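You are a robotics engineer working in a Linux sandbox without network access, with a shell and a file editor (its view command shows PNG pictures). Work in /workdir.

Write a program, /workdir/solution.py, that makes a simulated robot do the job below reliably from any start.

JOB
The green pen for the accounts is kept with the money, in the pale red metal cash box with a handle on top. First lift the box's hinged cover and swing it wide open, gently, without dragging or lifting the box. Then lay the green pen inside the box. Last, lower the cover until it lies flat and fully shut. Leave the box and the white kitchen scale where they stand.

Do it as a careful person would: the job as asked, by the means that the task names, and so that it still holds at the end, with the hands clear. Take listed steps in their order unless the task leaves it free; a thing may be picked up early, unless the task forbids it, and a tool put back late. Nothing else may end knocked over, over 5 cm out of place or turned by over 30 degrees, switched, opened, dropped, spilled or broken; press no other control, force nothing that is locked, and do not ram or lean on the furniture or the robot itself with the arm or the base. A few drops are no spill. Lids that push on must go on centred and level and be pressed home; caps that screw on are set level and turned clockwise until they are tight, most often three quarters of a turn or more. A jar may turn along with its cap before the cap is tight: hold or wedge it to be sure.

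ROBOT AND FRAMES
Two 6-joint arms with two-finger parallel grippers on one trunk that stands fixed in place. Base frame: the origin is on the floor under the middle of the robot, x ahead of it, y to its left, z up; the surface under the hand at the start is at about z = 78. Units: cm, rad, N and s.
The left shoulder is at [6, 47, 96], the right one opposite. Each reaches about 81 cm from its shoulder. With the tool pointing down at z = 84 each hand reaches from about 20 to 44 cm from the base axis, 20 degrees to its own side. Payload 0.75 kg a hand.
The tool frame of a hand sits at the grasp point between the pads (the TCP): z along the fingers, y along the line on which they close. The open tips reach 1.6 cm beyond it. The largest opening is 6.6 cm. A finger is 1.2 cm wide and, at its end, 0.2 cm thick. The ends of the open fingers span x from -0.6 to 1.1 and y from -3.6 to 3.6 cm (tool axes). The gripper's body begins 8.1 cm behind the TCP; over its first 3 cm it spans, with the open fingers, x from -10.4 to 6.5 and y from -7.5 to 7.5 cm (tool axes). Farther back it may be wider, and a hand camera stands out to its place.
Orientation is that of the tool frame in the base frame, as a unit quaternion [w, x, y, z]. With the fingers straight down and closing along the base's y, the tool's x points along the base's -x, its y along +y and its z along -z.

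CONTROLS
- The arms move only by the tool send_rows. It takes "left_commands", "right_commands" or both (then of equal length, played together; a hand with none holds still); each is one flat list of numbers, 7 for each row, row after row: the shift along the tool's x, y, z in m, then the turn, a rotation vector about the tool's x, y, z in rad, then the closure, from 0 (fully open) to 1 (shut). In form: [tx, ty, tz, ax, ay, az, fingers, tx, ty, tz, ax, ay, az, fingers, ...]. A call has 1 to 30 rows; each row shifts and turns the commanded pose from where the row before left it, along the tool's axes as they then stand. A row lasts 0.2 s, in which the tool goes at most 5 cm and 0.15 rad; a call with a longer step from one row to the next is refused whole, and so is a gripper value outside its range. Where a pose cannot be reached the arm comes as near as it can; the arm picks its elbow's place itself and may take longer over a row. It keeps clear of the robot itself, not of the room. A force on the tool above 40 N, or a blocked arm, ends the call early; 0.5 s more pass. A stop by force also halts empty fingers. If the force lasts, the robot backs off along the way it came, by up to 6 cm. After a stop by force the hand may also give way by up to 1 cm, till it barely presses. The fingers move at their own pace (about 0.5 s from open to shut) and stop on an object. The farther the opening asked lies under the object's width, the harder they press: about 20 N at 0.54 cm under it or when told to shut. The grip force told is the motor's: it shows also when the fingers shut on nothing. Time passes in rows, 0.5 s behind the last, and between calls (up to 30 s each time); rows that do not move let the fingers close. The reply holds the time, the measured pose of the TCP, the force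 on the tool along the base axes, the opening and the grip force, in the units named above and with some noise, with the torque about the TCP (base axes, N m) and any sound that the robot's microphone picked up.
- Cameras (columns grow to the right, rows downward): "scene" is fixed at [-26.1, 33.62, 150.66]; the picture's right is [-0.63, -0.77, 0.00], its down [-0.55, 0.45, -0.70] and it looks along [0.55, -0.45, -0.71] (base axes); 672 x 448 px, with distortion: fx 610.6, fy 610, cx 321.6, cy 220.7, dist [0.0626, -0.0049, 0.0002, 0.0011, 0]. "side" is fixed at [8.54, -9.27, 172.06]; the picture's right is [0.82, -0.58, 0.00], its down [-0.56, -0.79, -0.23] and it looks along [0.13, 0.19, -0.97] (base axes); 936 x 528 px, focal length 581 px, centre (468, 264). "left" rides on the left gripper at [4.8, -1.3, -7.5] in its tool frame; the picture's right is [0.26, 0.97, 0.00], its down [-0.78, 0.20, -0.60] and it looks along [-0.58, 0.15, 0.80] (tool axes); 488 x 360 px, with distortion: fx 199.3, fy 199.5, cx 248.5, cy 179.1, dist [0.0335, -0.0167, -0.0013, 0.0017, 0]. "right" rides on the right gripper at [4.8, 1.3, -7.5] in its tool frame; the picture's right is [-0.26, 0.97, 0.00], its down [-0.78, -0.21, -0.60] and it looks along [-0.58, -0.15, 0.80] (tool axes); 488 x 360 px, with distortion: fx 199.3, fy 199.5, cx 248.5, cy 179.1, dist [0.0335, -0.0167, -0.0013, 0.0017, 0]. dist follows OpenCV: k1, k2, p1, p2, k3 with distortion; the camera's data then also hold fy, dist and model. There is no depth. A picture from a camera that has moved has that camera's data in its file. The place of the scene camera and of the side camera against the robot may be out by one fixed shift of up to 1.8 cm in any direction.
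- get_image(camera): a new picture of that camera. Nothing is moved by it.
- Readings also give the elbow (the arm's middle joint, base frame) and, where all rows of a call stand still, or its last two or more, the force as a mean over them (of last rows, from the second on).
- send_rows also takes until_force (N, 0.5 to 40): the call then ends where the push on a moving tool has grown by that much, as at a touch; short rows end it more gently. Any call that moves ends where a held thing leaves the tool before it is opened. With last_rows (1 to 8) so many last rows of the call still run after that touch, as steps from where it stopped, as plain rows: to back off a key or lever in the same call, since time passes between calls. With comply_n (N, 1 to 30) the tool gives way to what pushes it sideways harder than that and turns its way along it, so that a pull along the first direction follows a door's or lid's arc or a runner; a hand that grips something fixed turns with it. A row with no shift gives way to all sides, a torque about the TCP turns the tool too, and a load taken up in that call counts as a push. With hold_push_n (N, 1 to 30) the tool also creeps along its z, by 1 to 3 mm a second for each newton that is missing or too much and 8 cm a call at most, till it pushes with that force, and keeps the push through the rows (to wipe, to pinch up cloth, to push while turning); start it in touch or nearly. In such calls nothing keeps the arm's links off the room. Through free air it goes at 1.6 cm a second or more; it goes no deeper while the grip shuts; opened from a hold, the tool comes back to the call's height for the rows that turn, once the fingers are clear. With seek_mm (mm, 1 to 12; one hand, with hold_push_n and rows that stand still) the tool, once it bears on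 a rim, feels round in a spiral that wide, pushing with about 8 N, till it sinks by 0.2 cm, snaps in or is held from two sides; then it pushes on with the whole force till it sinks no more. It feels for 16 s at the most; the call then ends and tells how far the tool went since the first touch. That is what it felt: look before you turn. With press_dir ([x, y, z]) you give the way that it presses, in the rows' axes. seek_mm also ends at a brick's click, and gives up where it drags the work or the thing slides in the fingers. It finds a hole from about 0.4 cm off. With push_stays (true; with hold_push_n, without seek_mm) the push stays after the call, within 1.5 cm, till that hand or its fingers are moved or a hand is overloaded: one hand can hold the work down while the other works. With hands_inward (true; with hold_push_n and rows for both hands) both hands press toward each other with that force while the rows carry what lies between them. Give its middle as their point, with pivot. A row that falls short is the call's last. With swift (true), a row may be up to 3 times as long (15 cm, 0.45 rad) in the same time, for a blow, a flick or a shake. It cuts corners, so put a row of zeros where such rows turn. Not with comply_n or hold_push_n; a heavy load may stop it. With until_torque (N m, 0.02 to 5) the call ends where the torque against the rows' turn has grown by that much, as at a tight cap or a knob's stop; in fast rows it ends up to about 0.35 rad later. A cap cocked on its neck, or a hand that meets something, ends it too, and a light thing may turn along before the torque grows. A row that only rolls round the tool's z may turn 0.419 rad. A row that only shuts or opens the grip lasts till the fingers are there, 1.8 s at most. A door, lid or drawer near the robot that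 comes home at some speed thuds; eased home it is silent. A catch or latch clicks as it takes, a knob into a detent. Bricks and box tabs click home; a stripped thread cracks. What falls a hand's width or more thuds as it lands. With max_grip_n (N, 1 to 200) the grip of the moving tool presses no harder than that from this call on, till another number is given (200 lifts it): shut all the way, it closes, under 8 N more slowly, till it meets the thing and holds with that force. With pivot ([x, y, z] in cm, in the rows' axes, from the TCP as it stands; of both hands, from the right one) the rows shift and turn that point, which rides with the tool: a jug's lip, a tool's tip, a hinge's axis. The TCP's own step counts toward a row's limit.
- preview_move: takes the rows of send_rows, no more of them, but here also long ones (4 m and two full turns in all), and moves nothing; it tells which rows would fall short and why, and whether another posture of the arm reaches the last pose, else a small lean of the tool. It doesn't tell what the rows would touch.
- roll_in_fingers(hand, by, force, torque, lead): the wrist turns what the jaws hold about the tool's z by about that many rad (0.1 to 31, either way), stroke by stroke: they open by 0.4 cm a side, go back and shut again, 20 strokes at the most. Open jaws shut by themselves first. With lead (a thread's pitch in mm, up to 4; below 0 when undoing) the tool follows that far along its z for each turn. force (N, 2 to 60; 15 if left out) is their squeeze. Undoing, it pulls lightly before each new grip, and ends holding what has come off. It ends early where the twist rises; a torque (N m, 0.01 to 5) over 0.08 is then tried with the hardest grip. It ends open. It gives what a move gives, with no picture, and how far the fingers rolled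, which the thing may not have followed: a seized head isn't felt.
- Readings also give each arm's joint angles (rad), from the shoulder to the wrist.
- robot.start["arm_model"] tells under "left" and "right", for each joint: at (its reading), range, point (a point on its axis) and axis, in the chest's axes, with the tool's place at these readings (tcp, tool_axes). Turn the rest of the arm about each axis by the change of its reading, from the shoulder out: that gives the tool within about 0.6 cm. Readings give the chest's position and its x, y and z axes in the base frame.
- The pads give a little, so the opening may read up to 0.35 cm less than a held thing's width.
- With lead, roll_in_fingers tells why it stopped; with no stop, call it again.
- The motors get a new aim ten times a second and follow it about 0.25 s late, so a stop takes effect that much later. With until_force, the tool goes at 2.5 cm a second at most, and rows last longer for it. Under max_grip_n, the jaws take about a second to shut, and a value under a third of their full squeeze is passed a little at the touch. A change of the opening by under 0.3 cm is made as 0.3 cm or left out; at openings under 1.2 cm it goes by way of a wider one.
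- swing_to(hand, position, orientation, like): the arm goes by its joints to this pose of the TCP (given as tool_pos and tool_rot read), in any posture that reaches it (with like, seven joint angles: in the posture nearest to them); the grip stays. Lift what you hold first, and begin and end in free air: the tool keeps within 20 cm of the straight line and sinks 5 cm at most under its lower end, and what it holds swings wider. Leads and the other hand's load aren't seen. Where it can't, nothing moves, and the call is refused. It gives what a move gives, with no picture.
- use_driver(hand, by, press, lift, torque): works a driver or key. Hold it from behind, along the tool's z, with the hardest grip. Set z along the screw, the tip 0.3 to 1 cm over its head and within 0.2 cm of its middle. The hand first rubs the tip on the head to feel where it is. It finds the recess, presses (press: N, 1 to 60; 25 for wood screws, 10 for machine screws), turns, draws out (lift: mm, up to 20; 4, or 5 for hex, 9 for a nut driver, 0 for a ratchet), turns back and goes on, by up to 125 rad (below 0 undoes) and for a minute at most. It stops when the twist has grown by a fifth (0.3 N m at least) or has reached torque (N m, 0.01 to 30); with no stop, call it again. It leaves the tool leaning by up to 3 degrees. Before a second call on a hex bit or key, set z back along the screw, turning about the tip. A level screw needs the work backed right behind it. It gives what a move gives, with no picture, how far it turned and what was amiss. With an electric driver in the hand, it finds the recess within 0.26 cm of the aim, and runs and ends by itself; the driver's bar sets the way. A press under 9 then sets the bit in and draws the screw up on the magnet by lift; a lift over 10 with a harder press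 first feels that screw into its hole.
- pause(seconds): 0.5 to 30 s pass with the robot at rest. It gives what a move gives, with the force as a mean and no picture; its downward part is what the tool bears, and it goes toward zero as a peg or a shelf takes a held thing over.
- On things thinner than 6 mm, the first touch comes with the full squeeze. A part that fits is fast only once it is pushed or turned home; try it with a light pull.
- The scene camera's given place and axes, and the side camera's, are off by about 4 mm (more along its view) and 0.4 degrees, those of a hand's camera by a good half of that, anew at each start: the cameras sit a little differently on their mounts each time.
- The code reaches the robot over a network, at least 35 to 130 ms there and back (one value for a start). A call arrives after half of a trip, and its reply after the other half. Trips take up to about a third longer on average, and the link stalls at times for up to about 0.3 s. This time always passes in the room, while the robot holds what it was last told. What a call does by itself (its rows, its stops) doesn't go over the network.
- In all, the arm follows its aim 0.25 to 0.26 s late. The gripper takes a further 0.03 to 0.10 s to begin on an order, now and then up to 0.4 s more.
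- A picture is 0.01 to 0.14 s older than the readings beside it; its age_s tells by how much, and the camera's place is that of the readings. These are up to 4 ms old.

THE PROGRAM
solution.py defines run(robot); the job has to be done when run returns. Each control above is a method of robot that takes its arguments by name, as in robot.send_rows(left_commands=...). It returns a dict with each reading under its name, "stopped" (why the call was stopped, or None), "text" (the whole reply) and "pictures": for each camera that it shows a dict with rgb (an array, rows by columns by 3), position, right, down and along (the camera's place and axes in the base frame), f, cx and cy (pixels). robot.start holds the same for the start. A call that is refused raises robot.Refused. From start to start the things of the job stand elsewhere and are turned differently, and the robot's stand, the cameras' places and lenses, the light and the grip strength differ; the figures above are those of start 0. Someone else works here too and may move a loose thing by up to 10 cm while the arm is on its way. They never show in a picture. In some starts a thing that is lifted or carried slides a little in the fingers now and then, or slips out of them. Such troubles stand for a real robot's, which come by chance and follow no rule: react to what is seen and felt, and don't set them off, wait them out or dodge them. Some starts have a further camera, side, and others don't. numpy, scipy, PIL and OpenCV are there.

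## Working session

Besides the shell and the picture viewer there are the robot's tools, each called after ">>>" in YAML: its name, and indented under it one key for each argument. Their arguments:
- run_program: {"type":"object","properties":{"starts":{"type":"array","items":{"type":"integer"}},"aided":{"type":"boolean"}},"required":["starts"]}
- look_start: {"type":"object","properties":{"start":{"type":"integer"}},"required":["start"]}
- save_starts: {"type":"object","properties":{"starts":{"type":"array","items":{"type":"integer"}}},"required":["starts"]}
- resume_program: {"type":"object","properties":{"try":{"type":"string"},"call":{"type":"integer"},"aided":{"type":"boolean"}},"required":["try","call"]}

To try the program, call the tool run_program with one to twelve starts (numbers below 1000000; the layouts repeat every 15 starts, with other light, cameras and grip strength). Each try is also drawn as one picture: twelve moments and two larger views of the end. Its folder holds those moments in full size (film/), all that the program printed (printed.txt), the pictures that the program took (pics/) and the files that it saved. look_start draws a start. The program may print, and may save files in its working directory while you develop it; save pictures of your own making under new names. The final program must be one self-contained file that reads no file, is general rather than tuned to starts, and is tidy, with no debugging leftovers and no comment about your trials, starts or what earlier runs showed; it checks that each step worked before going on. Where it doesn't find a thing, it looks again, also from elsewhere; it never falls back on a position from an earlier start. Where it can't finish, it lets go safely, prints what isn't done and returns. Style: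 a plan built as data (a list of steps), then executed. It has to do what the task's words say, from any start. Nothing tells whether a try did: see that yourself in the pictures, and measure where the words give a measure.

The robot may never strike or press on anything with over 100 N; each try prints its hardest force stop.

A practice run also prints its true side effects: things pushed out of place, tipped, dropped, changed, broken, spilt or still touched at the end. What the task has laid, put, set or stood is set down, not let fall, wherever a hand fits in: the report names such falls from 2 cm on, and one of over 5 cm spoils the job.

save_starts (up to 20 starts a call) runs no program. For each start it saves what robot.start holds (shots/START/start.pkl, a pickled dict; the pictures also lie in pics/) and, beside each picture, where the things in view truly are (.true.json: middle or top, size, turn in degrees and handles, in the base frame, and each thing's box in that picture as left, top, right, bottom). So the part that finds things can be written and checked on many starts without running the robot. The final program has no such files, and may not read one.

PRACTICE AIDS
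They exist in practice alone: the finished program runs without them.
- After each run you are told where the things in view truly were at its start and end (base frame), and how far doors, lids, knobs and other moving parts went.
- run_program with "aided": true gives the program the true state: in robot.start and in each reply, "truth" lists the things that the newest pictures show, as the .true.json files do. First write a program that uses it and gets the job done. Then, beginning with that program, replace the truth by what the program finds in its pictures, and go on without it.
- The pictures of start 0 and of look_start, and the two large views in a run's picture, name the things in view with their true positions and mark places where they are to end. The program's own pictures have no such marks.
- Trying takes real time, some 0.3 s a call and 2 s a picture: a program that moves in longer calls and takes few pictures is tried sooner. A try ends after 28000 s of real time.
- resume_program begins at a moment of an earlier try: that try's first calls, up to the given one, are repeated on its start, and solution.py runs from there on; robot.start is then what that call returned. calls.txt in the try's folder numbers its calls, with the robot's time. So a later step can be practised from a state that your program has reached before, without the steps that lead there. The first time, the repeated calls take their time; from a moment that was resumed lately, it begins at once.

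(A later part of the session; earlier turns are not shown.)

>>> run_program:
  starts: [81,86,87,89,90,91,92,93,94,95]
  aided: true

```text
start 81: the program ran to its end; ended at 233 s after 173 calls; force stops 0; side effects: none; picture: runs/023_start81/film.png
truly, at the start (base frame, cm): cash box lid middle [29.6, 11.0, 84.7], turned to -0.0 degrees (shut 0.0, open 100.0); pen middle [24.1, -19.1, 78.5], turned 67.0 degrees; curry powder drawer middle [48.2, 18.5, 111.9], slid to 0.0 (shut 0.0, open 11.3); salt drawer middle [48.2, 18.5, 121.4], slid to 0.0 (shut 0.0, open 11.3); turmeric drawer middle [48.2, 18.5, 102.4], slid to 0.0 (shut 0.0, open 11.3); cloves drawer middle [48.2, 6.2, 111.9], slid to 0.0 (shut 0.0, open 11.3); coriander drawer middle [48.2, -6.1, 102.4], slid to 0.0 (shut 0.0, open 11.3); cardamom drawer middle [48.2, -6.1, 111.9], slid to 0.0 (shut 0.0, open 11.3); sugar drawer middle [48.2, 6.2, 121.4], slid to 0.0 (shut 0.0, open 11.3); cloves packet middle [50.0, 6.1, 110.4], turned -90.0 degrees; turmeric packet middle [50.0, 18.5, 100.9]; pepper drawer middle [48.2, -18.4, 102.4], slid to 0.0 (shut 0.0, open 11.3); cardamom packet middle [50.0, -6.1, 110.4], turned -90.0 degrees; sugar packet middle [50.0, 6.1, 119.9], turned -90.0 degrees; coriander packet middle [50.0, -6.1, 100.9]; fenugreek drawer middle [48.2, -18.4, 111.9], slid to 0.0 (shut 0.0, open 11.3)
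truly, at the end (base frame, cm): cash box lid middle [29.0, 11.2, 84.7], turned to -0.0 degrees (shut 0.0, open 100.0); pen middle [29.1, 10.2, 79.2], turned 89.0 degrees; cash box middle [29.2, 11.2, 81.0], turned -90.0 degrees; coconut jam can middle [42.0, 35.2, 84.0], turned -81.0 degrees; turmeric drawer middle [48.2, 18.5, 102.4], slid to 0.0 (shut 0.0, open 11.3); kitchen scale tare button middle [31.1, -17.5, 79.9], slid to -0.0 (shut 0.0, open 0.2); curry powder drawer middle [48.2, 18.5, 111.9], slid to 0.0 (shut 0.0, open 11.3); turmeric packet middle [50.0, 18.5, 100.9]; curry powder packet middle [50.0, 18.5, 110.4], turned -90.0 degrees; sweet corn can middle [42.1, 43.1, 84.0], turned -95.0 degrees; salt drawer middle [48.2, 18.5, 121.4], slid to 0.0 (shut 0.0, open 11.3); cumin drawer middle [48.2, 6.2, 102.4], slid to 0.0 (shut 0.0, open 11.3); pepper drawer middle [48.2, -18.4, 102.4], slid to 0.0 (shut 0.0, open 11.3); cloves drawer middle [48.2, 6.2, 111.9], slid to 0.0 (shut 0.0, open 11.3); cumin packet middle [50.0, 6.2, 100.9]; lychees can middle [42.0, 51.5, 84.0], turned -81.0 degrees
truly, parts that move: cash box lid turns from 0 (shut) to 100 (open) degrees: -0 at the start, -0 to 92.6 on the way, -0 at the end; curry powder drawer slides from 0 (shut) to 113 (open) mm: 0 at the start, 0 to 0 on the way, 0 at the end; salt drawer slides from 0 (shut) to 113 (open) mm: 0 at the start, 0 to 0 on the way, 0 at the end; turmeric drawer slides from 0 (shut) to 113 (open) mm: 0 at the start, 0 to 0 on the way, 0 at the end; cloves drawer slides from 0 (shut) to 113 (open) mm: 0 at the start, 0 to 0 on the way, 0 at the end; coriander drawer slides from 0 (shut) to 113 (open) mm: 0 at the start, 0 to 0 on the way, 0 at the end; cardamom drawer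 slides from 0 (shut) to 113 (open) mm: 0 at the start, 0 to 0 on the way, 0 at the end; sugar drawer slides from 0 (shut) to 113 (open) mm: 0 at the start, 0 to 0 on the way, 0 at the end
Done: the green pen is in the box and the cover is shut.

start 86: the program ran to its end; ended at 218 s after 175 calls; force stops 0; side effects: none; picture: runs/023_start86/film.png
truly, at the start (base frame, cm): cash box lid middle [44.9, 1.0, 84.7], turned to -0.0 degrees (shut 0.0, open 100.0); pen middle [31.1, -18.5, 78.5], turned 73.0 degrees; turmeric drawer middle [58.2, 13.5, 102.4], slid to 0.0 (shut 0.0, open 11.3); curry powder drawer middle [58.2, 13.5, 111.9], slid to 0.0 (shut 0.0, open 11.3); cumin drawer middle [58.2, 1.2, 102.4], slid to 0.0 (shut 0.0, open 11.3); cloves drawer middle [58.2, 1.2, 111.9], slid to 0.0 (shut 0.0, open 11.3); cardamom drawer middle [58.2, -11.1, 111.9], slid to 0.0 (shut 0.0, open 11.3); curry powder packet middle [60.0, 13.5, 110.4], turned -90.0 degrees; cash box middle [45.0, 1.0, 81.0], turned -90.0 degrees; coriander drawer middle [58.2, -11.1, 102.4], slid to 0.0 (shut 0.0, open 11.3); cloves packet middle [60.0, 1.1, 110.4], turned -90.0 degrees; cardamom packet middle [60.0, -11.1, 110.4], turned -90.0 degrees; salt drawer middle [58.2, 13.5, 121.4], slid to 0.0 (shut 0.0, open 11.3); fenugreek drawer middle [58.2, -23.4, 111.9], slid to 0.0 (shut 0.0, open 11.3); dried anchovies drawer middle [58.2, -11.1, 121.4], slid to 0.0 (shut 0.0, open 11.3); sugar drawer middle [58.2, 1.2, 121.4], slid to 0.0 (shut 0.0, open 11.3)
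truly, at the end (base frame, cm): cash box lid middle [44.3, 1.3, 84.7], turned to -0.0 degrees (shut 0.0, open 100.0); pen middle [44.4, 0.8, 79.0], turned 91.0 degrees; kitchen scale tare button middle [46.4, -27.5, 79.9], slid to -0.0 (shut 0.0, open 0.2); coconut jam can middle [52.0, 30.2, 84.0], turned -81.0 degrees; sweet corn can middle [52.1, 38.1, 84.0], turned -95.0 degrees; lychees can middle [43.1, 54.6, 84.0], turned -98.0 degrees
truly, parts that move: cash box lid turns from 0 (shut) to 100 (open) degrees: -0 at the start, -0 to 92.4 on the way, -0 at the end; turmeric drawer slides from 0 (shut) to 113 (open) mm: 0 at the start, 0 to 0 on the way, 0 at the end; curry powder drawer slides from 0 (shut) to 113 (open) mm: 0 at the start, 0 to 0 on the way, 0 at the end; cumin drawer slides from 0 (shut) to 113 (open) mm: 0 at the start, 0 to 0 on the way, 0 at the end; cloves drawer slides from 0 (shut) to 113 (open) mm: 0 at the start, 0 to 0 on the way, 0 at the end; cardamom drawer slides from 0 (shut) to 113 (open) mm: 0 at the start, 0 to 0 on the way, 0 at the end; coriander drawer slides from 0 (shut) to 113 (open) mm: 0 at the start, 0 to 0 on the way, 0 at the end; salt drawer slides from 0 (shut) to 113 (open) mm: 0 at the start, 0 to 0 on the way, 0 at the end
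Done: the green pen is in the box and the cover is shut.

start 87: the program ran to its end; ended at 271 s after 203 calls; force stops 0; side effects: none; picture: runs/023_start87/film.png
truly, at the start (base frame, cm): cash box lid middle [39.9, -11.1, 84.7], turned to -0.0 degrees (shut 0.0, open 100.0); pen middle [28.2, -41.3, 78.5], turned 84.0 degrees; nasi lemak packet middle [41.5, 51.4, 114.3]; nasi lemak packet middle [41.7, 62.1, 114.3]; packet tray middle [47.0, 57.0, 113.1], turned -90.0 degrees; nasi lemak packet middle [52.2, 51.5, 114.3]; cardamom drawer middle [53.2, -31.2, 111.9], slid to 0.0 (shut 0.0, open 11.3); coriander drawer middle [53.2, -31.2, 102.4], slid to 0.0 (shut 0.0, open 11.3); cardamom packet middle [55.0, -31.2, 110.4], turned -90.0 degrees; cloves drawer middle [53.2, -18.9, 111.9], slid to 0.0 (shut 0.0, open 11.3); nasi lemak packet middle [52.1, 62.1, 114.3]; cumin drawer middle [53.2, -18.9, 102.4], slid to 0.0 (shut 0.0, open 11.3); dried anchovies drawer middle [53.2, -31.2, 121.4], slid to 0.0 (shut 0.0, open 11.3); cloves packet middle [55.0, -18.9, 110.4], turned -90.0 degrees; fenugreek drawer middle [53.2, -43.5, 111.9], slid to 0.0 (shut 0.0, open 11.3); dried anchovies packet middle [55.0, -31.2, 119.9], turned -90.0 degrees
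truly, at the end (base frame, cm): cash box lid middle [39.1, -11.2, 84.7], turned to -0.0 degrees (shut 0.0, open 100.0); pen middle [38.9, -11.8, 79.0], turned 88.0 degrees; lychees can middle [38.1, 34.6, 84.0], turned -98.0 degrees; evaporated milk can middle [37.9, 42.5, 84.0], turned -95.0 degrees; kitchen scale tare button middle [41.4, -39.6, 79.9], slid to -0.0 (shut 0.0, open 0.2); nasi lemak packet middle [41.5, 51.4, 114.3]; lychees can middle [47.0, 26.5, 84.0], turned -81.0 degrees; coconut jam can middle [37.9, 50.9, 84.0], turned -91.0 degrees; lychees can middle [47.2, 34.5, 84.0], turned -81.0 degrees; sweet corn can middle [47.1, 18.1, 84.0], turned -95.0 degrees; pepper drawer middle [53.2, -43.5, 102.4], slid to 0.0 (shut 0.0, open 11.3); coriander drawer middle [53.2, -31.2, 102.4], slid to 0.0 (shut 0.0, open 11.3); evaporated milk can middle [47.2, 42.6, 84.0], turned -82.0 degrees; fenugreek drawer middle [53.2, -43.5, 111.9], slid to 0.0 (shut 0.0, open 11.3); coconut jam can middle [47.0, 10.2, 84.0], turned -81.0 degrees; cardamom drawer middle [53.2, -31.2, 111.9], slid to 0.0 (shut 0.0, open 11.3)
truly, parts that move: cash box lid turns from 0 (shut) to 100 (open) degrees: -0 at the start, -0 to 93 on the way, -0 at the end; cardamom drawer slides from 0 (shut) to 113 (open) mm: 0 at the start, 0 to 0 on the way, 0 at the end; coriander drawer slides from 0 (shut) to 113 (open) mm: 0 at the start, 0 to 0 on the way, 0 at the end; cloves drawer slides from 0 (shut) to 113 (open) mm: 0 at the start, 0 to 0 on the way, 0 at the end; cumin drawer slides from 0 (shut) to 113 (open) mm: 0 at the start, 0 to 0 on the way, 0 at the end; dried anchovies drawer slides from 0 (shut) to 113 (open) mm: 0 at the start, 0 to 0 on the way, 0 at the end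; fenugreek drawer slides from 0 (shut) to 113 (open) mm: 0 at the start, 0 to 0 on the way, 0 at the end; kitchen scale tare button slides from 0 (shut) to 2 (open) mm: -0 at the start, -0 to -0 on the way, -0 at the end
Trouble in the step 'lay the green pen in the box': the pen has been moved
Done: the green pen is in the box and the cover is shut.

start 89: the program ran to its end; ended at 252 s after 205 calls; force stops 0; side effects: none; picture: runs/023_start89/film.png
truly, at the start (base frame, cm): cash box lid middle [33.8, 6.0, 84.7], turned to -0.0 degrees (shut 0.0, open 100.0); pen middle [27.8, -16.2, 78.5], turned -112.0 degrees; coriander drawer middle [53.2, -11.2, 102.4], slid to 0.0 (shut 0.0, open 11.3); cardamom drawer middle [53.2, -11.2, 111.9], slid to 0.0 (shut 0.0, open 11.3); curry powder drawer middle [53.2, 13.4, 111.9], slid to 0.0 (shut 0.0, open 11.3); cumin drawer middle [53.2, 1.1, 102.4], slid to 0.0 (shut 0.0, open 11.3); cloves drawer middle [53.2, 1.1, 111.9], slid to 0.0 (shut 0.0, open 11.3); turmeric drawer middle [53.2, 13.4, 102.4], slid to 0.0 (shut 0.0, open 11.3); salt drawer middle [53.2, 13.4, 121.4], slid to 0.0 (shut 0.0, open 11.3); dried anchovies drawer middle [53.2, -11.2, 121.4], slid to 0.0 (shut 0.0, open 11.3); pepper drawer middle [53.2, -23.5, 102.4], slid to 0.0 (shut 0.0, open 11.3); cash box middle [33.9, 6.0, 81.0], turned -90.0 degrees; fenugreek drawer middle [53.2, -23.5, 111.9], slid to 0.0 (shut 0.0, open 11.3); sugar drawer middle [53.2, 1.1, 121.4], slid to 0.0 (shut 0.0, open 11.3); kitchen scale tare button middle [35.3, -22.5, 79.9], slid to -0.0 (shut 0.0, open 0.2); fenugreek packet middle [55.0, -23.5, 110.4], turned -90.0 degrees
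truly, at the end (base frame, cm): cash box lid middle [33.6, 6.3, 84.7], turned to -0.0 degrees (shut 0.0, open 100.0); pen middle [32.1, 5.9, 79.0], turned -90.0 degrees; kitchen scale tare button middle [35.3, -22.5, 79.9], slid to -0.0 (shut 0.0, open 0.2); cash box middle [33.7, 6.3, 81.0], turned -90.0 degrees; coconut jam can middle [47.0, 30.2, 84.0], turned -81.0 degrees; sweet corn can middle [47.1, 38.1, 84.0], turned -95.0 degrees; turmeric drawer middle [53.2, 13.4, 102.4], slid to 0.0 (shut 0.0, open 11.3); lychees can middle [38.1, 54.6, 84.0], turned -98.0 degrees; pepper drawer middle [53.2, -23.5, 102.4], slid to 0.0 (shut 0.0, open 11.3); curry powder drawer middle [53.2, 13.4, 111.9], slid to 0.0 (shut 0.0, open 11.3); lychees can middle [47.0, 46.5, 84.0], turned -81.0 degrees; fenugreek drawer middle [53.2, -23.5, 111.9], slid to 0.0 (shut 0.0, open 11.3); kitchen scale middle [43.9, -17.0, 78.9], turned -90.0 degrees; fenugreek packet middle [55.0, -23.5, 110.4], turned -90.0 degrees
truly, parts that move: cash box lid turns from 0 (shut) to 100 (open) degrees: -0 at the start, -0 to 93.3 on the way, -0 at the end; coriander drawer slides from 0 (shut) to 113 (open) mm: 0 at the start, 0 to 0 on the way, 0 at the end; cardamom drawer slides from 0 (shut) to 113 (open) mm: 0 at the start, 0 to 0 on the way, 0 at the end; curry powder drawer slides from 0 (shut) to 113 (open) mm: 0 at the start, 0 to 0 on the way, 0 at the end; cumin drawer slides from 0 (shut) to 113 (open) mm: 0 at the start, 0 to 0 on the way, 0 at the end; cloves drawer slides from 0 (shut) to 113 (open) mm: 0 at the start, 0 to 0 on the way, 0 at the end; turmeric drawer slides from 0 (shut) to 113 (open) mm: 0 at the start, 0 to 0 on the way, 0 at the end; salt drawer slides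 from 0 (shut) to 113 (open) mm: 0 at the start, 0 to 0 on the way, 0 at the end
Trouble in the step 'lay the green pen in the box': the fingers missed the pen
Done: the green pen is in the box and the cover is shut.

start 90: the program ran to its end; ended at 265 s after 206 calls; force stops 0; side effects: none; picture: runs/023_start90/film.png
truly, at the start (base frame, cm): cash box lid middle [29.0, 11.0, 84.7], turned to -0.0 degrees (shut 0.0, open 100.0); pen middle [21.1, -6.0, 78.5], turned -90.0 degrees; coriander drawer middle [48.2, -6.1, 102.4], slid to 0.0 (shut 0.0, open 11.3); cardamom drawer middle [48.2, -6.1, 111.9], slid to 0.0 (shut 0.0, open 11.3); cumin drawer middle [48.2, 6.2, 102.4], slid to 0.0 (shut 0.0, open 11.3); cloves drawer middle [48.2, 6.2, 111.9], slid to 0.0 (shut 0.0, open 11.3); coriander packet middle [50.0, -6.1, 100.9]; curry powder drawer middle [48.2, 18.5, 111.9], slid to 0.0 (shut 0.0, open 11.3); dried anchovies drawer middle [48.2, -6.1, 121.4], slid to 0.0 (shut 0.0, open 11.3); pepper drawer middle [48.2, -18.4, 102.4], slid to 0.0 (shut 0.0, open 11.3); turmeric drawer middle [48.2, 18.5, 102.4], slid to 0.0 (shut 0.0, open 11.3); sugar drawer middle [48.2, 6.2, 121.4], slid to 0.0 (shut 0.0, open 11.3); fenugreek drawer middle [48.2, -18.4, 111.9], slid to 0.0 (shut 0.0, open 11.3); salt drawer middle [48.2, 18.5, 121.4], slid to 0.0 (shut 0.0, open 11.3); pepper packet middle [50.0, -18.4, 100.9]; cash box middle [29.1, 11.0, 81.0], turned -90.0 degrees
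truly, at the end (base frame, cm): cash box lid middle [29.0, 11.1, 84.7], turned to -0.0 degrees (shut 0.0, open 100.0); pen middle [28.5, 10.6, 79.0], turned -92.0 degrees; cash box middle [29.1, 11.1, 81.0], turned -90.0 degrees; kitchen scale tare button middle [30.5, -17.5, 79.9], slid to -0.0 (shut 0.0, open 0.2); coconut jam can middle [42.0, 35.2, 84.0], turned -81.0 degrees; turmeric drawer middle [48.2, 18.5, 102.4], slid to 0.0 (shut 0.0, open 11.3); curry powder drawer middle [48.2, 18.5, 111.9], slid to 0.0 (shut 0.0, open 11.3); sweet corn can middle [42.1, 43.1, 84.0], turned -95.0 degrees; salt drawer middle [48.2, 18.5, 121.4], slid to 0.0 (shut 0.0, open 11.3); pepper drawer middle [48.2, -18.4, 102.4], slid to 0.0 (shut 0.0, open 11.3); cumin drawer middle [48.2, 6.2, 102.4], slid to 0.0 (shut 0.0, open 11.3); cloves drawer middle [48.2, 6.2, 111.9], slid to 0.0 (shut 0.0, open 11.3); fenugreek drawer middle [48.2, -18.4, 111.9], slid to 0.0 (shut 0.0, open 11.3); pepper packet middle [50.0, -18.4, 100.9]; lychees can middle [42.0, 51.5, 84.0], turned -81.0 degrees; lychees can middle [33.1, 59.6, 84.0], turned -98.0 degrees
truly, parts that move: cash box lid turns from 0 (shut) to 100 (open) degrees: -0 at the start, -0 to 92.9 on the way, -0 at the end; coriander drawer slides from 0 (shut) to 113 (open) mm: 0 at the start, 0 to 0 on the way, 0 at the end; cardamom drawer slides from 0 (shut) to 113 (open) mm: 0 at the start, 0 to 0 on the way, 0 at the end; cumin drawer slides from 0 (shut) to 113 (open) mm: 0 at the start, 0 to 0 on the way, 0 at the end; cloves drawer slides from 0 (shut) to 113 (open) mm: 0 at the start, 0 to 0 on the way, 0 at the end; curry powder drawer slides from 0 (shut) to 113 (open) mm: 0 at the start, 0 to 0 on the way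, 0 at the end; dried anchovies drawer slides from 0 (shut) to 113 (open) mm: 0 at the start, 0 to 0 on the way, 0 at the end; pepper drawer slides from 0 (shut) to 113 (open) mm: 0 at the start, 0 to 0 on the way, 0 at the end
Trouble in the step 'lay the green pen in the box': the right arm was stopped: stopped in row 4 (right hand): the held thing left the tool; the commanded pose is now the measured one
Done: the green pen is in the box and the cover is shut.

start 91: the program ran to its end; ended at 111 s after 86 calls; force stops 0; side effects: none; picture: runs/023_start91/film.png
truly, at the start (base frame, cm): cash box lid middle [39.9, -1.9, 84.7], turned to -0.0 degrees (shut 0.0, open 100.0); pen middle [29.9, -10.6, 78.5], turned -88.0 degrees; fenugreek drawer middle [53.2, -23.5, 111.9], slid to 0.0 (shut 0.0, open 11.3); pepper drawer middle [53.2, -23.5, 102.4], slid to 0.0 (shut 0.0, open 11.3); cardamom drawer middle [53.2, -11.2, 111.9], slid to 0.0 (shut 0.0, open 11.3); coriander drawer middle [53.2, -11.2, 102.4], slid to 0.0 (shut 0.0, open 11.3); fenugreek packet middle [55.0, -23.5, 110.4], turned -90.0 degrees; cardamom packet middle [55.0, -11.2, 110.4], turned -90.0 degrees; turmeric drawer middle [53.2, 13.4, 102.4], slid to 0.0 (shut 0.0, open 11.3); cumin drawer middle [53.2, 1.1, 102.4], slid to 0.0 (shut 0.0, open 11.3); curry powder drawer middle [53.2, 13.4, 111.9], slid to 0.0 (shut 0.0, open 11.3); cloves drawer middle [53.2, 1.1, 111.9], slid to 0.0 (shut 0.0, open 11.3); peanuts drawer middle [53.2, -23.5, 121.4], slid to 0.0 (shut 0.0, open 11.3); dried anchovies drawer middle [53.2, -11.2, 121.4], slid to 0.0 (shut 0.0, open 11.3); curry powder packet middle [55.0, 13.4, 110.4], turned -90.0 degrees; cloves packet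 middle [55.0, 1.1, 110.4], turned -90.0 degrees
truly, at the end (base frame, cm): cash box lid middle [47.9, -1.3, 91.3], turned to 91.7 degrees (shut 0.0, open 100.0); pen middle [29.9, -10.6, 78.5], turned -88.0 degrees; cash box top [40.0, -1.6, 78.3], turned -88.0 degrees; kitchen scale tare button middle [41.4, -30.4, 79.9], slid to -0.0 (shut 0.0, open 0.2); coconut jam can middle [47.0, 30.2, 84.0], turned -81.0 degrees; coin middle [35.7, 5.2, 78.5], turned -80.0 degrees; sweet corn can middle [47.1, 38.1, 84.0], turned -95.0 degrees; turmeric drawer middle [53.2, 13.4, 102.4], slid to 0.0 (shut 0.0, open 11.3); curry powder drawer middle [53.2, 13.4, 111.9], slid to 0.0 (shut 0.0, open 11.3); coin middle [35.7, 1.9, 78.5], turned -83.0 degrees; coin middle [39.2, 5.2, 78.5], turned -84.0 degrees; lychees can middle [38.1, 54.6, 84.0], turned -98.0 degrees; pepper drawer middle [53.2, -23.5, 102.4], slid to 0.0 (shut 0.0, open 11.3); curry powder packet middle [55.0, 13.4, 110.4], turned -90.0 degrees; lychees can middle [47.0, 46.5, 84.0], turned -81.0 degrees; coin middle [39.2, 2.2, 78.5], turned -77.0 degrees
truly, parts that move: cash box lid turns from 0 (shut) to 100 (open) degrees: -0 at the start, -0 to 92.5 on the way, 91.7 at the end; fenugreek drawer slides from 0 (shut) to 113 (open) mm: 0 at the start, 0 to 0 on the way, 0 at the end; pepper drawer slides from 0 (shut) to 113 (open) mm: 0 at the start, 0 to 0 on the way, 0 at the end; cardamom drawer slides from 0 (shut) to 113 (open) mm: 0 at the start, 0 to 0 on the way, 0 at the end; coriander drawer slides from 0 (shut) to 113 (open) mm: 0 at the start, 0 to 0 on the way, 0 at the end; turmeric drawer slides from 0 (shut) to 113 (open) mm: 0 at the start, 0 to 0 on the way, 0 at the end; cumin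 drawer slides from 0 (shut) to 113 (open) mm: 0 at the start, 0 to 0 on the way, 0 at the end; curry powder drawer slides from 0 (shut) to 113 (open) mm: 0 at the start, 0 to 0 on the way, 0 at the end
Trouble in the step 'swing the cover wide open': the right camera has lost sight of the cover
Trouble in the step 'swing the cover wide open': the right camera has lost sight of the cover
Trouble in the step 'swing the cover wide open': the right camera has lost sight of the cover
Trouble in the step 'swing the cover wide open': the right camera has lost sight of the cover
Trouble in the step 'swing the cover wide open': the right camera has lost sight of the cover
Trouble in the step 'swing the cover wide open': the right camera has lost sight of the cover
Trouble in the step 'swing the cover wide open': the right camera has lost sight of the cover
Trouble in the step 'swing the cover wide open': the right camera has lost sight of the cover
Not done: swing the cover wide open; lay the green pen in the box; lower the cover; shut the cover; take the hands clear.

start 92: the program ran to its end; ended at 269 s after 202 calls; force stops 0; side effects: none; picture: runs/023_start92/film.png
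truly, at the start (base frame, cm): cash box lid middle [35.6, 6.0, 84.7], turned to -0.0 degrees (shut 0.0, open 100.0); pen middle [27.5, -19.4, 78.5], turned -75.0 degrees; curry powder drawer middle [53.2, 13.4, 111.9], slid to 0.0 (shut 0.0, open 11.3); coriander drawer middle [53.2, -11.2, 102.4], slid to 0.0 (shut 0.0, open 11.3); cardamom drawer middle [53.2, -11.2, 111.9], slid to 0.0 (shut 0.0, open 11.3); cloves drawer middle [53.2, 1.1, 111.9], slid to 0.0 (shut 0.0, open 11.3); turmeric drawer middle [53.2, 13.4, 102.4], slid to 0.0 (shut 0.0, open 11.3); cumin drawer middle [53.2, 1.1, 102.4], slid to 0.0 (shut 0.0, open 11.3); salt drawer middle [53.2, 13.4, 121.4], slid to 0.0 (shut 0.0, open 11.3); sugar drawer middle [53.2, 1.1, 121.4], slid to 0.0 (shut 0.0, open 11.3); pepper drawer middle [53.2, -23.5, 102.4], slid to 0.0 (shut 0.0, open 11.3); dried anchovies drawer middle [53.2, -11.2, 121.4], slid to 0.0 (shut 0.0, open 11.3); sugar packet middle [55.0, 1.1, 119.9], turned -90.0 degrees; fenugreek drawer middle [53.2, -23.5, 111.9], slid to 0.0 (shut 0.0, open 11.3); dried anchovies packet middle [55.0, -11.2, 119.9], turned -90.0 degrees; kitchen scale tare button middle [37.1, -22.5, 79.9], slid to -0.0 (shut 0.0, open 0.2)
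truly, at the end (base frame, cm): cash box lid middle [35.2, 6.2, 84.7], turned to -0.0 degrees (shut 0.0, open 100.0); pen middle [35.0, 6.1, 79.2], turned -89.0 degrees; kitchen scale tare button middle [37.1, -22.5, 79.9], slid to -0.0 (shut 0.0, open 0.2); coconut jam can middle [47.0, 30.2, 84.0], turned -81.0 degrees; cash box middle [35.4, 6.2, 81.0], turned -89.0 degrees; sweet corn can middle [47.1, 38.1, 84.0], turned -95.0 degrees; lychees can middle [38.1, 54.6, 84.0], turned -98.0 degrees; turmeric drawer middle [53.2, 13.4, 102.4], slid to 0.0 (shut 0.0, open 11.3); curry powder drawer middle [53.2, 13.4, 111.9], slid to 0.0 (shut 0.0, open 11.3); lychees can middle [47.0, 46.5, 84.0], turned -81.0 degrees; pepper drawer middle [53.2, -23.5, 102.4], slid to 0.0 (shut 0.0, open 11.3); fenugreek drawer middle [53.2, -23.5, 111.9], slid to 0.0 (shut 0.0, open 11.3)
truly, parts that move: cash box lid turns from 0 (shut) to 100 (open) degrees: -0 at the start, -0 to 94.4 on the way, -0 at the end; curry powder drawer slides from 0 (shut) to 113 (open) mm: 0 at the start, 0 to 0 on the way, 0 at the end; coriander drawer slides from 0 (shut) to 113 (open) mm: 0 at the start, 0 to 0 on the way, 0 at the end; cardamom drawer slides from 0 (shut) to 113 (open) mm: 0 at the start, 0 to 0 on the way, 0 at the end; cloves drawer slides from 0 (shut) to 113 (open) mm: 0 at the start, 0 to 0 on the way, 0 at the end; turmeric drawer slides from 0 (shut) to 113 (open) mm: 0 at the start, 0 to 0 on the way, 0 at the end; cumin drawer slides from 0 (shut) to 113 (open) mm: 0 at the start, 0 to 0 on the way, 0 at the end; salt drawer slides from 0 (shut) to 113 (open) mm: 0 at the start, 0 to 0 on the way, 0 at the end
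Trouble in the step 'lay the green pen in the box': the right arm was stopped: stopped in row 2 (right hand): the held thing left the tool; the commanded pose is now the measured one
Done: the green pen is in the box and the cover is shut.

start 93: the program ran to its end; ended at 274 s after 217 calls; force stops 0; side effects: none; picture: runs/023_start93/film.png
truly, at the start (base frame, cm): cash box lid middle [49.9, -0.1, 84.7], turned to -0.0 degrees (shut 0.0, open 100.0); pen middle [37.8, -23.5, 78.5], turned -124.0 degrees; fenugreek drawer middle [63.2, -23.5, 111.9], slid to 0.0 (shut 0.0, open 11.3); cardamom drawer middle [63.2, -11.2, 111.9], slid to 0.0 (shut 0.0, open 11.3); pepper drawer middle [63.2, -23.5, 102.4], slid to 0.0 (shut 0.0, open 11.3); coriander drawer middle [63.2, -11.2, 102.4], slid to 0.0 (shut 0.0, open 11.3); fenugreek packet middle [65.0, -23.5, 110.4], turned -90.0 degrees; cardamom packet middle [65.0, -11.2, 110.4], turned -90.0 degrees; peanuts drawer middle [63.2, -23.5, 121.4], slid to 0.0 (shut 0.0, open 11.3); dried anchovies drawer middle [63.2, -11.2, 121.4], slid to 0.0 (shut 0.0, open 11.3); cash box middle [50.0, -0.1, 81.0], turned -90.0 degrees; peanuts packet middle [65.0, -23.5, 119.9], turned -90.0 degrees; cumin drawer middle [63.2, 1.1, 102.4], slid to 0.0 (shut 0.0, open 11.3); cloves drawer middle [63.2, 1.1, 111.9], slid to 0.0 (shut 0.0, open 11.3); turmeric drawer middle [63.2, 13.4, 102.4], slid to 0.0 (shut 0.0, open 11.3); curry powder drawer middle [63.2, 13.4, 111.9], slid to 0.0 (shut 0.0, open 11.3)
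truly, at the end (base frame, cm): cash box lid middle [49.5, 0.7, 84.7], turned to -0.0 degrees (shut 0.0, open 100.0); pen middle [48.3, 0.2, 79.0], turned -88.0 degrees; kitchen scale tare button middle [51.4, -28.6, 79.9], slid to -0.0 (shut 0.0, open 0.2)
truly, parts that move: cash box lid turns from 0 (shut) to 100 (open) degrees: -0 at the start, -0 to 92.9 on the way, -0 at the end; fenugreek drawer slides from 0 (shut) to 113 (open) mm: 0 at the start, 0 to 0 on the way, 0 at the end; cardamom drawer slides from 0 (shut) to 113 (open) mm: 0 at the start, 0 to 0 on the way, 0 at the end; pepper drawer slides from 0 (shut) to 113 (open) mm: 0 at the start, 0 to 0 on the way, 0 at the end; coriander drawer slides from 0 (shut) to 113 (open) mm: 0 at the start, 0 to 0 on the way, 0 at the end; peanuts drawer slides from 0 (shut) to 113 (open) mm: 0 at the start, 0 to 0 on the way, 0 at the end; dried anchovies drawer slides from 0 (shut) to 113 (open) mm: 0 at the start, 0 to 0 on the way, 0 at the end; cumin drawer slides from 0 (shut) to 113 (open) mm: 0 at the start, 0 to 0 on the way, 0 at the end
Trouble in the step 'lay the green pen in the box': the right arm was stopped: stopped in row 3 (right hand): the held thing left the tool; the commanded pose is now the measured one
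Done: the green pen is in the box and the cover is shut.

start 94: the program ran to its end; ended at 251 s after 202 calls; force stops 0; side effects: none; picture: runs/023_start94/film.png
truly, at the start (base frame, cm): cash box lid middle [35.8, 6.0, 84.7], turned to -0.0 degrees (shut 0.0, open 100.0); pen middle [28.3, -15.1, 78.5], turned 48.0 degrees; cardamom drawer middle [53.2, -11.1, 111.9], slid to 0.0 (shut 0.0, open 11.3); turmeric drawer middle [53.2, 13.5, 102.4], slid to 0.0 (shut 0.0, open 11.3); coriander drawer middle [53.2, -11.1, 102.4], slid to 0.0 (shut 0.0, open 11.3); curry powder drawer middle [53.2, 13.5, 111.9], slid to 0.0 (shut 0.0, open 11.3); cloves drawer middle [53.2, 1.2, 111.9], slid to 0.0 (shut 0.0, open 11.3); dried anchovies drawer middle [53.2, -11.1, 121.4], slid to 0.0 (shut 0.0, open 11.3); cumin drawer middle [53.2, 1.2, 102.4], slid to 0.0 (shut 0.0, open 11.3); cash box middle [35.9, 6.0, 81.0], turned -90.0 degrees; coriander packet middle [55.0, -11.1, 100.9]; fenugreek drawer middle [53.2, -23.4, 111.9], slid to 0.0 (shut 0.0, open 11.3); sugar drawer middle [53.2, 1.2, 121.4], slid to 0.0 (shut 0.0, open 11.3); salt drawer middle [53.2, 13.5, 121.4], slid to 0.0 (shut 0.0, open 11.3); pepper drawer middle [53.2, -23.4, 102.4], slid to 0.0 (shut 0.0, open 11.3); peanuts drawer middle [53.2, -23.4, 121.4], slid to 0.0 (shut 0.0, open 11.3)
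truly, at the end (base frame, cm): cash box lid middle [35.4, 6.2, 84.7], turned to -0.0 degrees (shut 0.0, open 100.0); pen middle [35.6, 5.4, 79.0], turned 90.0 degrees; kitchen scale tare button middle [37.3, -22.5, 79.9], slid to -0.0 (shut 0.0, open 0.2); coconut jam can middle [47.0, 30.2, 84.0], turned -81.0 degrees; cash box middle [35.6, 6.2, 81.0], turned -89.0 degrees; sweet corn can middle [47.1, 38.1, 84.0], turned -95.0 degrees; lychees can middle [38.1, 54.6, 84.0], turned -98.0 degrees; turmeric drawer middle [53.2, 13.5, 102.4], slid to 0.0 (shut 0.0, open 11.3); curry powder drawer middle [53.2, 13.5, 111.9], slid to 0.0 (shut 0.0, open 11.3); pepper drawer middle [53.2, -23.4, 102.4], slid to 0.0 (shut 0.0, open 11.3); lychees can middle [47.0, 46.5, 84.0], turned -81.0 degrees; turmeric packet middle [55.0, 13.5, 100.9]; fenugreek drawer middle [53.2, -23.4, 111.9], slid to 0.0 (shut 0.0, open 11.3); pepper packet middle [55.0, -23.4, 100.9]
truly, parts that move: cash box lid turns from 0 (shut) to 100 (open) degrees: -0 at the start, -0 to 91.5 on the way, -0 at the end; cardamom drawer slides from 0 (shut) to 113 (open) mm: 0 at the start, 0 to 0 on the way, 0 at the end; turmeric drawer slides from 0 (shut) to 113 (open) mm: 0 at the start, 0 to 0 on the way, 0 at the end; coriander drawer slides from 0 (shut) to 113 (open) mm: 0 at the start, 0 to 0 on the way, 0 at the end; curry powder drawer slides from 0 (shut) to 113 (open) mm: 0 at the start, 0 to 0 on the way, 0 at the end; cloves drawer slides from 0 (shut) to 113 (open) mm: 0 at the start, 0 to 0 on the way, 0 at the end; dried anchovies drawer slides from 0 (shut) to 113 (open) mm: 0 at the start, 0 to 0 on the way, 0 at the end; cumin drawer slides from 0 (shut) to 113 (open) mm: 0 at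 the start, 0 to 0 on the way, 0 at the end
Trouble in the step 'lay the green pen in the box': the pen has been moved
Done: the green pen is in the box and the cover is shut.

start 95: the program ran to its end; ended at 230 s after 186 calls; force stops 0; side effects: none; picture: runs/023_start95/film.png
truly, at the start (base frame, cm): cash box lid middle [39.9, 8.8, 84.7], turned to -0.0 degrees (shut 0.0, open 100.0); pen middle [32.4, -12.4, 78.5], turned 66.0 degrees; coriander drawer middle [53.2, -11.1, 102.4], slid to 0.0 (shut 0.0, open 11.3); cardamom drawer middle [53.2, -11.1, 111.9], slid to 0.0 (shut 0.0, open 11.3); cumin drawer middle [53.2, 1.2, 102.4], slid to 0.0 (shut 0.0, open 11.3); cloves drawer middle [53.2, 1.2, 111.9], slid to 0.0 (shut 0.0, open 11.3); turmeric drawer middle [53.2, 13.5, 102.4], slid to 0.0 (shut 0.0, open 11.3); curry powder drawer middle [53.2, 13.5, 111.9], slid to 0.0 (shut 0.0, open 11.3); cardamom packet middle [55.0, -11.1, 110.4], turned -90.0 degrees; cloves packet middle [55.0, 1.1, 110.4], turned -90.0 degrees; curry powder packet middle [55.0, 13.5, 110.4], turned -90.0 degrees; dried anchovies drawer middle [53.2, -11.1, 121.4], slid to 0.0 (shut 0.0, open 11.3); sugar drawer middle [53.2, 1.2, 121.4], slid to 0.0 (shut 0.0, open 11.3); dried anchovies packet middle [55.0, -11.1, 119.9], turned -90.0 degrees; pepper drawer middle [53.2, -23.4, 102.4], slid to 0.0 (shut 0.0, open 11.3); fenugreek drawer middle [53.2, -23.4, 111.9], slid to 0.0 (shut 0.0, open 11.3)
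truly, at the end (base frame, cm): cash box lid middle [39.6, 9.0, 84.7], turned to -0.0 degrees (shut 0.0, open 100.0); pen middle [39.5, 8.1, 79.1], turned 91.0 degrees; coconut jam can middle [47.0, 30.2, 84.0], turned -81.0 degrees; cash box middle [39.7, 9.0, 81.0], turned -89.0 degrees; sweet corn can middle [47.1, 38.1, 84.0], turned -95.0 degrees; kitchen scale tare button middle [41.4, -19.7, 79.9], slid to -0.0 (shut 0.0, open 0.2); lychees can middle [38.1, 54.6, 84.0], turned -98.0 degrees; turmeric drawer middle [53.2, 13.5, 102.4], slid to 0.0 (shut 0.0, open 11.3); curry powder drawer middle [53.2, 13.5, 111.9], slid to 0.0 (shut 0.0, open 11.3); lychees can middle [47.0, 46.5, 84.0], turned -81.0 degrees; pepper drawer middle [53.2, -23.4, 102.4], slid to 0.0 (shut 0.0, open 11.3); curry powder packet middle [55.0, 13.5, 110.4], turned -90.0 degrees; fenugreek drawer middle [53.2, -23.4, 111.9], slid to 0.0 (shut 0.0, open 11.3); pepper packet middle [55.0, -23.4, 100.9]
truly, parts that move: cash box lid turns from 0 (shut) to 100 (open) degrees: -0 at the start, -0 to 92.4 on the way, -0 at the end; coriander drawer slides from 0 (shut) to 113 (open) mm: 0 at the start, 0 to 0 on the way, 0 at the end; cardamom drawer slides from 0 (shut) to 113 (open) mm: 0 at the start, 0 to 0 on the way, 0 at the end; cumin drawer slides from 0 (shut) to 113 (open) mm: 0 at the start, 0 to 0 on the way, 0 at the end; cloves drawer slides from 0 (shut) to 113 (open) mm: 0 at the start, 0 to 0 on the way, 0 at the end; turmeric drawer slides from 0 (shut) to 113 (open) mm: 0 at the start, 0 to 0 on the way, 0 at the end; curry powder drawer slides from 0 (shut) to 113 (open) mm: 0 at the start, 0 to 0 on the way, 0 at the end; dried anchovies drawer slides from 0 (shut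) to 113 (open) mm: 0 at the start, 0 to 0 on the way, 0 at the end
Trouble in the step 'swing the cover wide open': the right camera has lost sight of the cover
Done: the green pen is in the box and the cover is shut.
```

```bash
cd /workdir/my; python3 sm.py 23; wc -l ../src/*.py
```

```text
023_start81 moved [-0.5  0.1] up 0.0 tilt 0 drop 0 F 24 {'lift_cover': 0.9, 'shut_cover': 0.3} [] weak ['52:82/0.66'] off ['170:-3.6/-0.0']
023_start86 moved [-0.6  0.4] up 0.0 tilt 0 drop 1 F 26 {'lift_cover': 0.7, 'shut_cover': 0.6} [] weak [] off []
023_start87 moved [-0.7 -0.1] up 0.0 tilt 0 drop 0 F 26 {'lift_cover': 0.9, 'shut_cover': 0.9} [] weak ['49:91/0.67', '163:60/0.87', '166:53/0.82'] off ['143:97.3/91.3', '163:34.6/31.3']
023_start89 moved [-0.2  0.3] up 0.0 tilt 0 drop 2 F 21 {'lift_cover': 0.7} [] weak [] off []
023_start90 moved [0.  0.1] up 0.0 tilt 0 drop 2 F 21 {'lift_cover': 0.7} [] weak [] off []
023_start91 moved [0.  0.6] up 0.0 tilt 0 drop 0 F 27 {'lift_cover': 0.6, 'swing_cover_up': 0.4} [] weak ['52:89/0.64', '55:61/0.54', '58:67/0.60', '61:66/0.60', '63:58/0.57', '66:60/0.59', '69:58/0.50', '72:56/0.58', '75:77/0.66'] off ['36:23.9/30.8', '38:26.3/30.9', '55:85.9/91.0', '58:87.5/91.8', '61:88.0/92.2', '63:87.9/92.5', '66:88.2/92.4', '69:89.0/92.3', '72:88.4/92.2', '75:88.4/92.1', '77:87.5/92.0', '80:87.5/91.8']
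023_start92 moved [-0.3  0.3] up 0.0 tilt 0 drop 0 F 20 {'lift_cover': 0.8} [] weak ['34:93/0.67'] off []
023_start93 moved [-0.4  1. ] up 0.0 tilt 0 drop 2 F 30 {'lift_cover': 0.3, 'swing_cover_do': 0.7, 'shut_cover': 1.3} [] weak ['50:79/0.66'] off []
023_start94 moved [-0.3  0.2] up 0.0 tilt 0 drop 0 F 21 {'lift_cover': 0.8} [] weak [] off []
023_start95 moved [-0.3  0.3] up 0.0 tilt 0 drop 0 F 29 {'lift_cover': 0.5, 'shut_cover': 0.3} [] weak ['54:79/0.60', '57:91/0.66', '60:62/0.62', '62:67/0.68', '64:65/0.66'] off []
   51 ../src/a_head.py
  312 ../src/b_vision.py
   77 ../src/c_pen.py
  128 ../src/d_hand.py
  140 ../src/e_poses.py
  486 ../src/f_job.py
 1194 total
```

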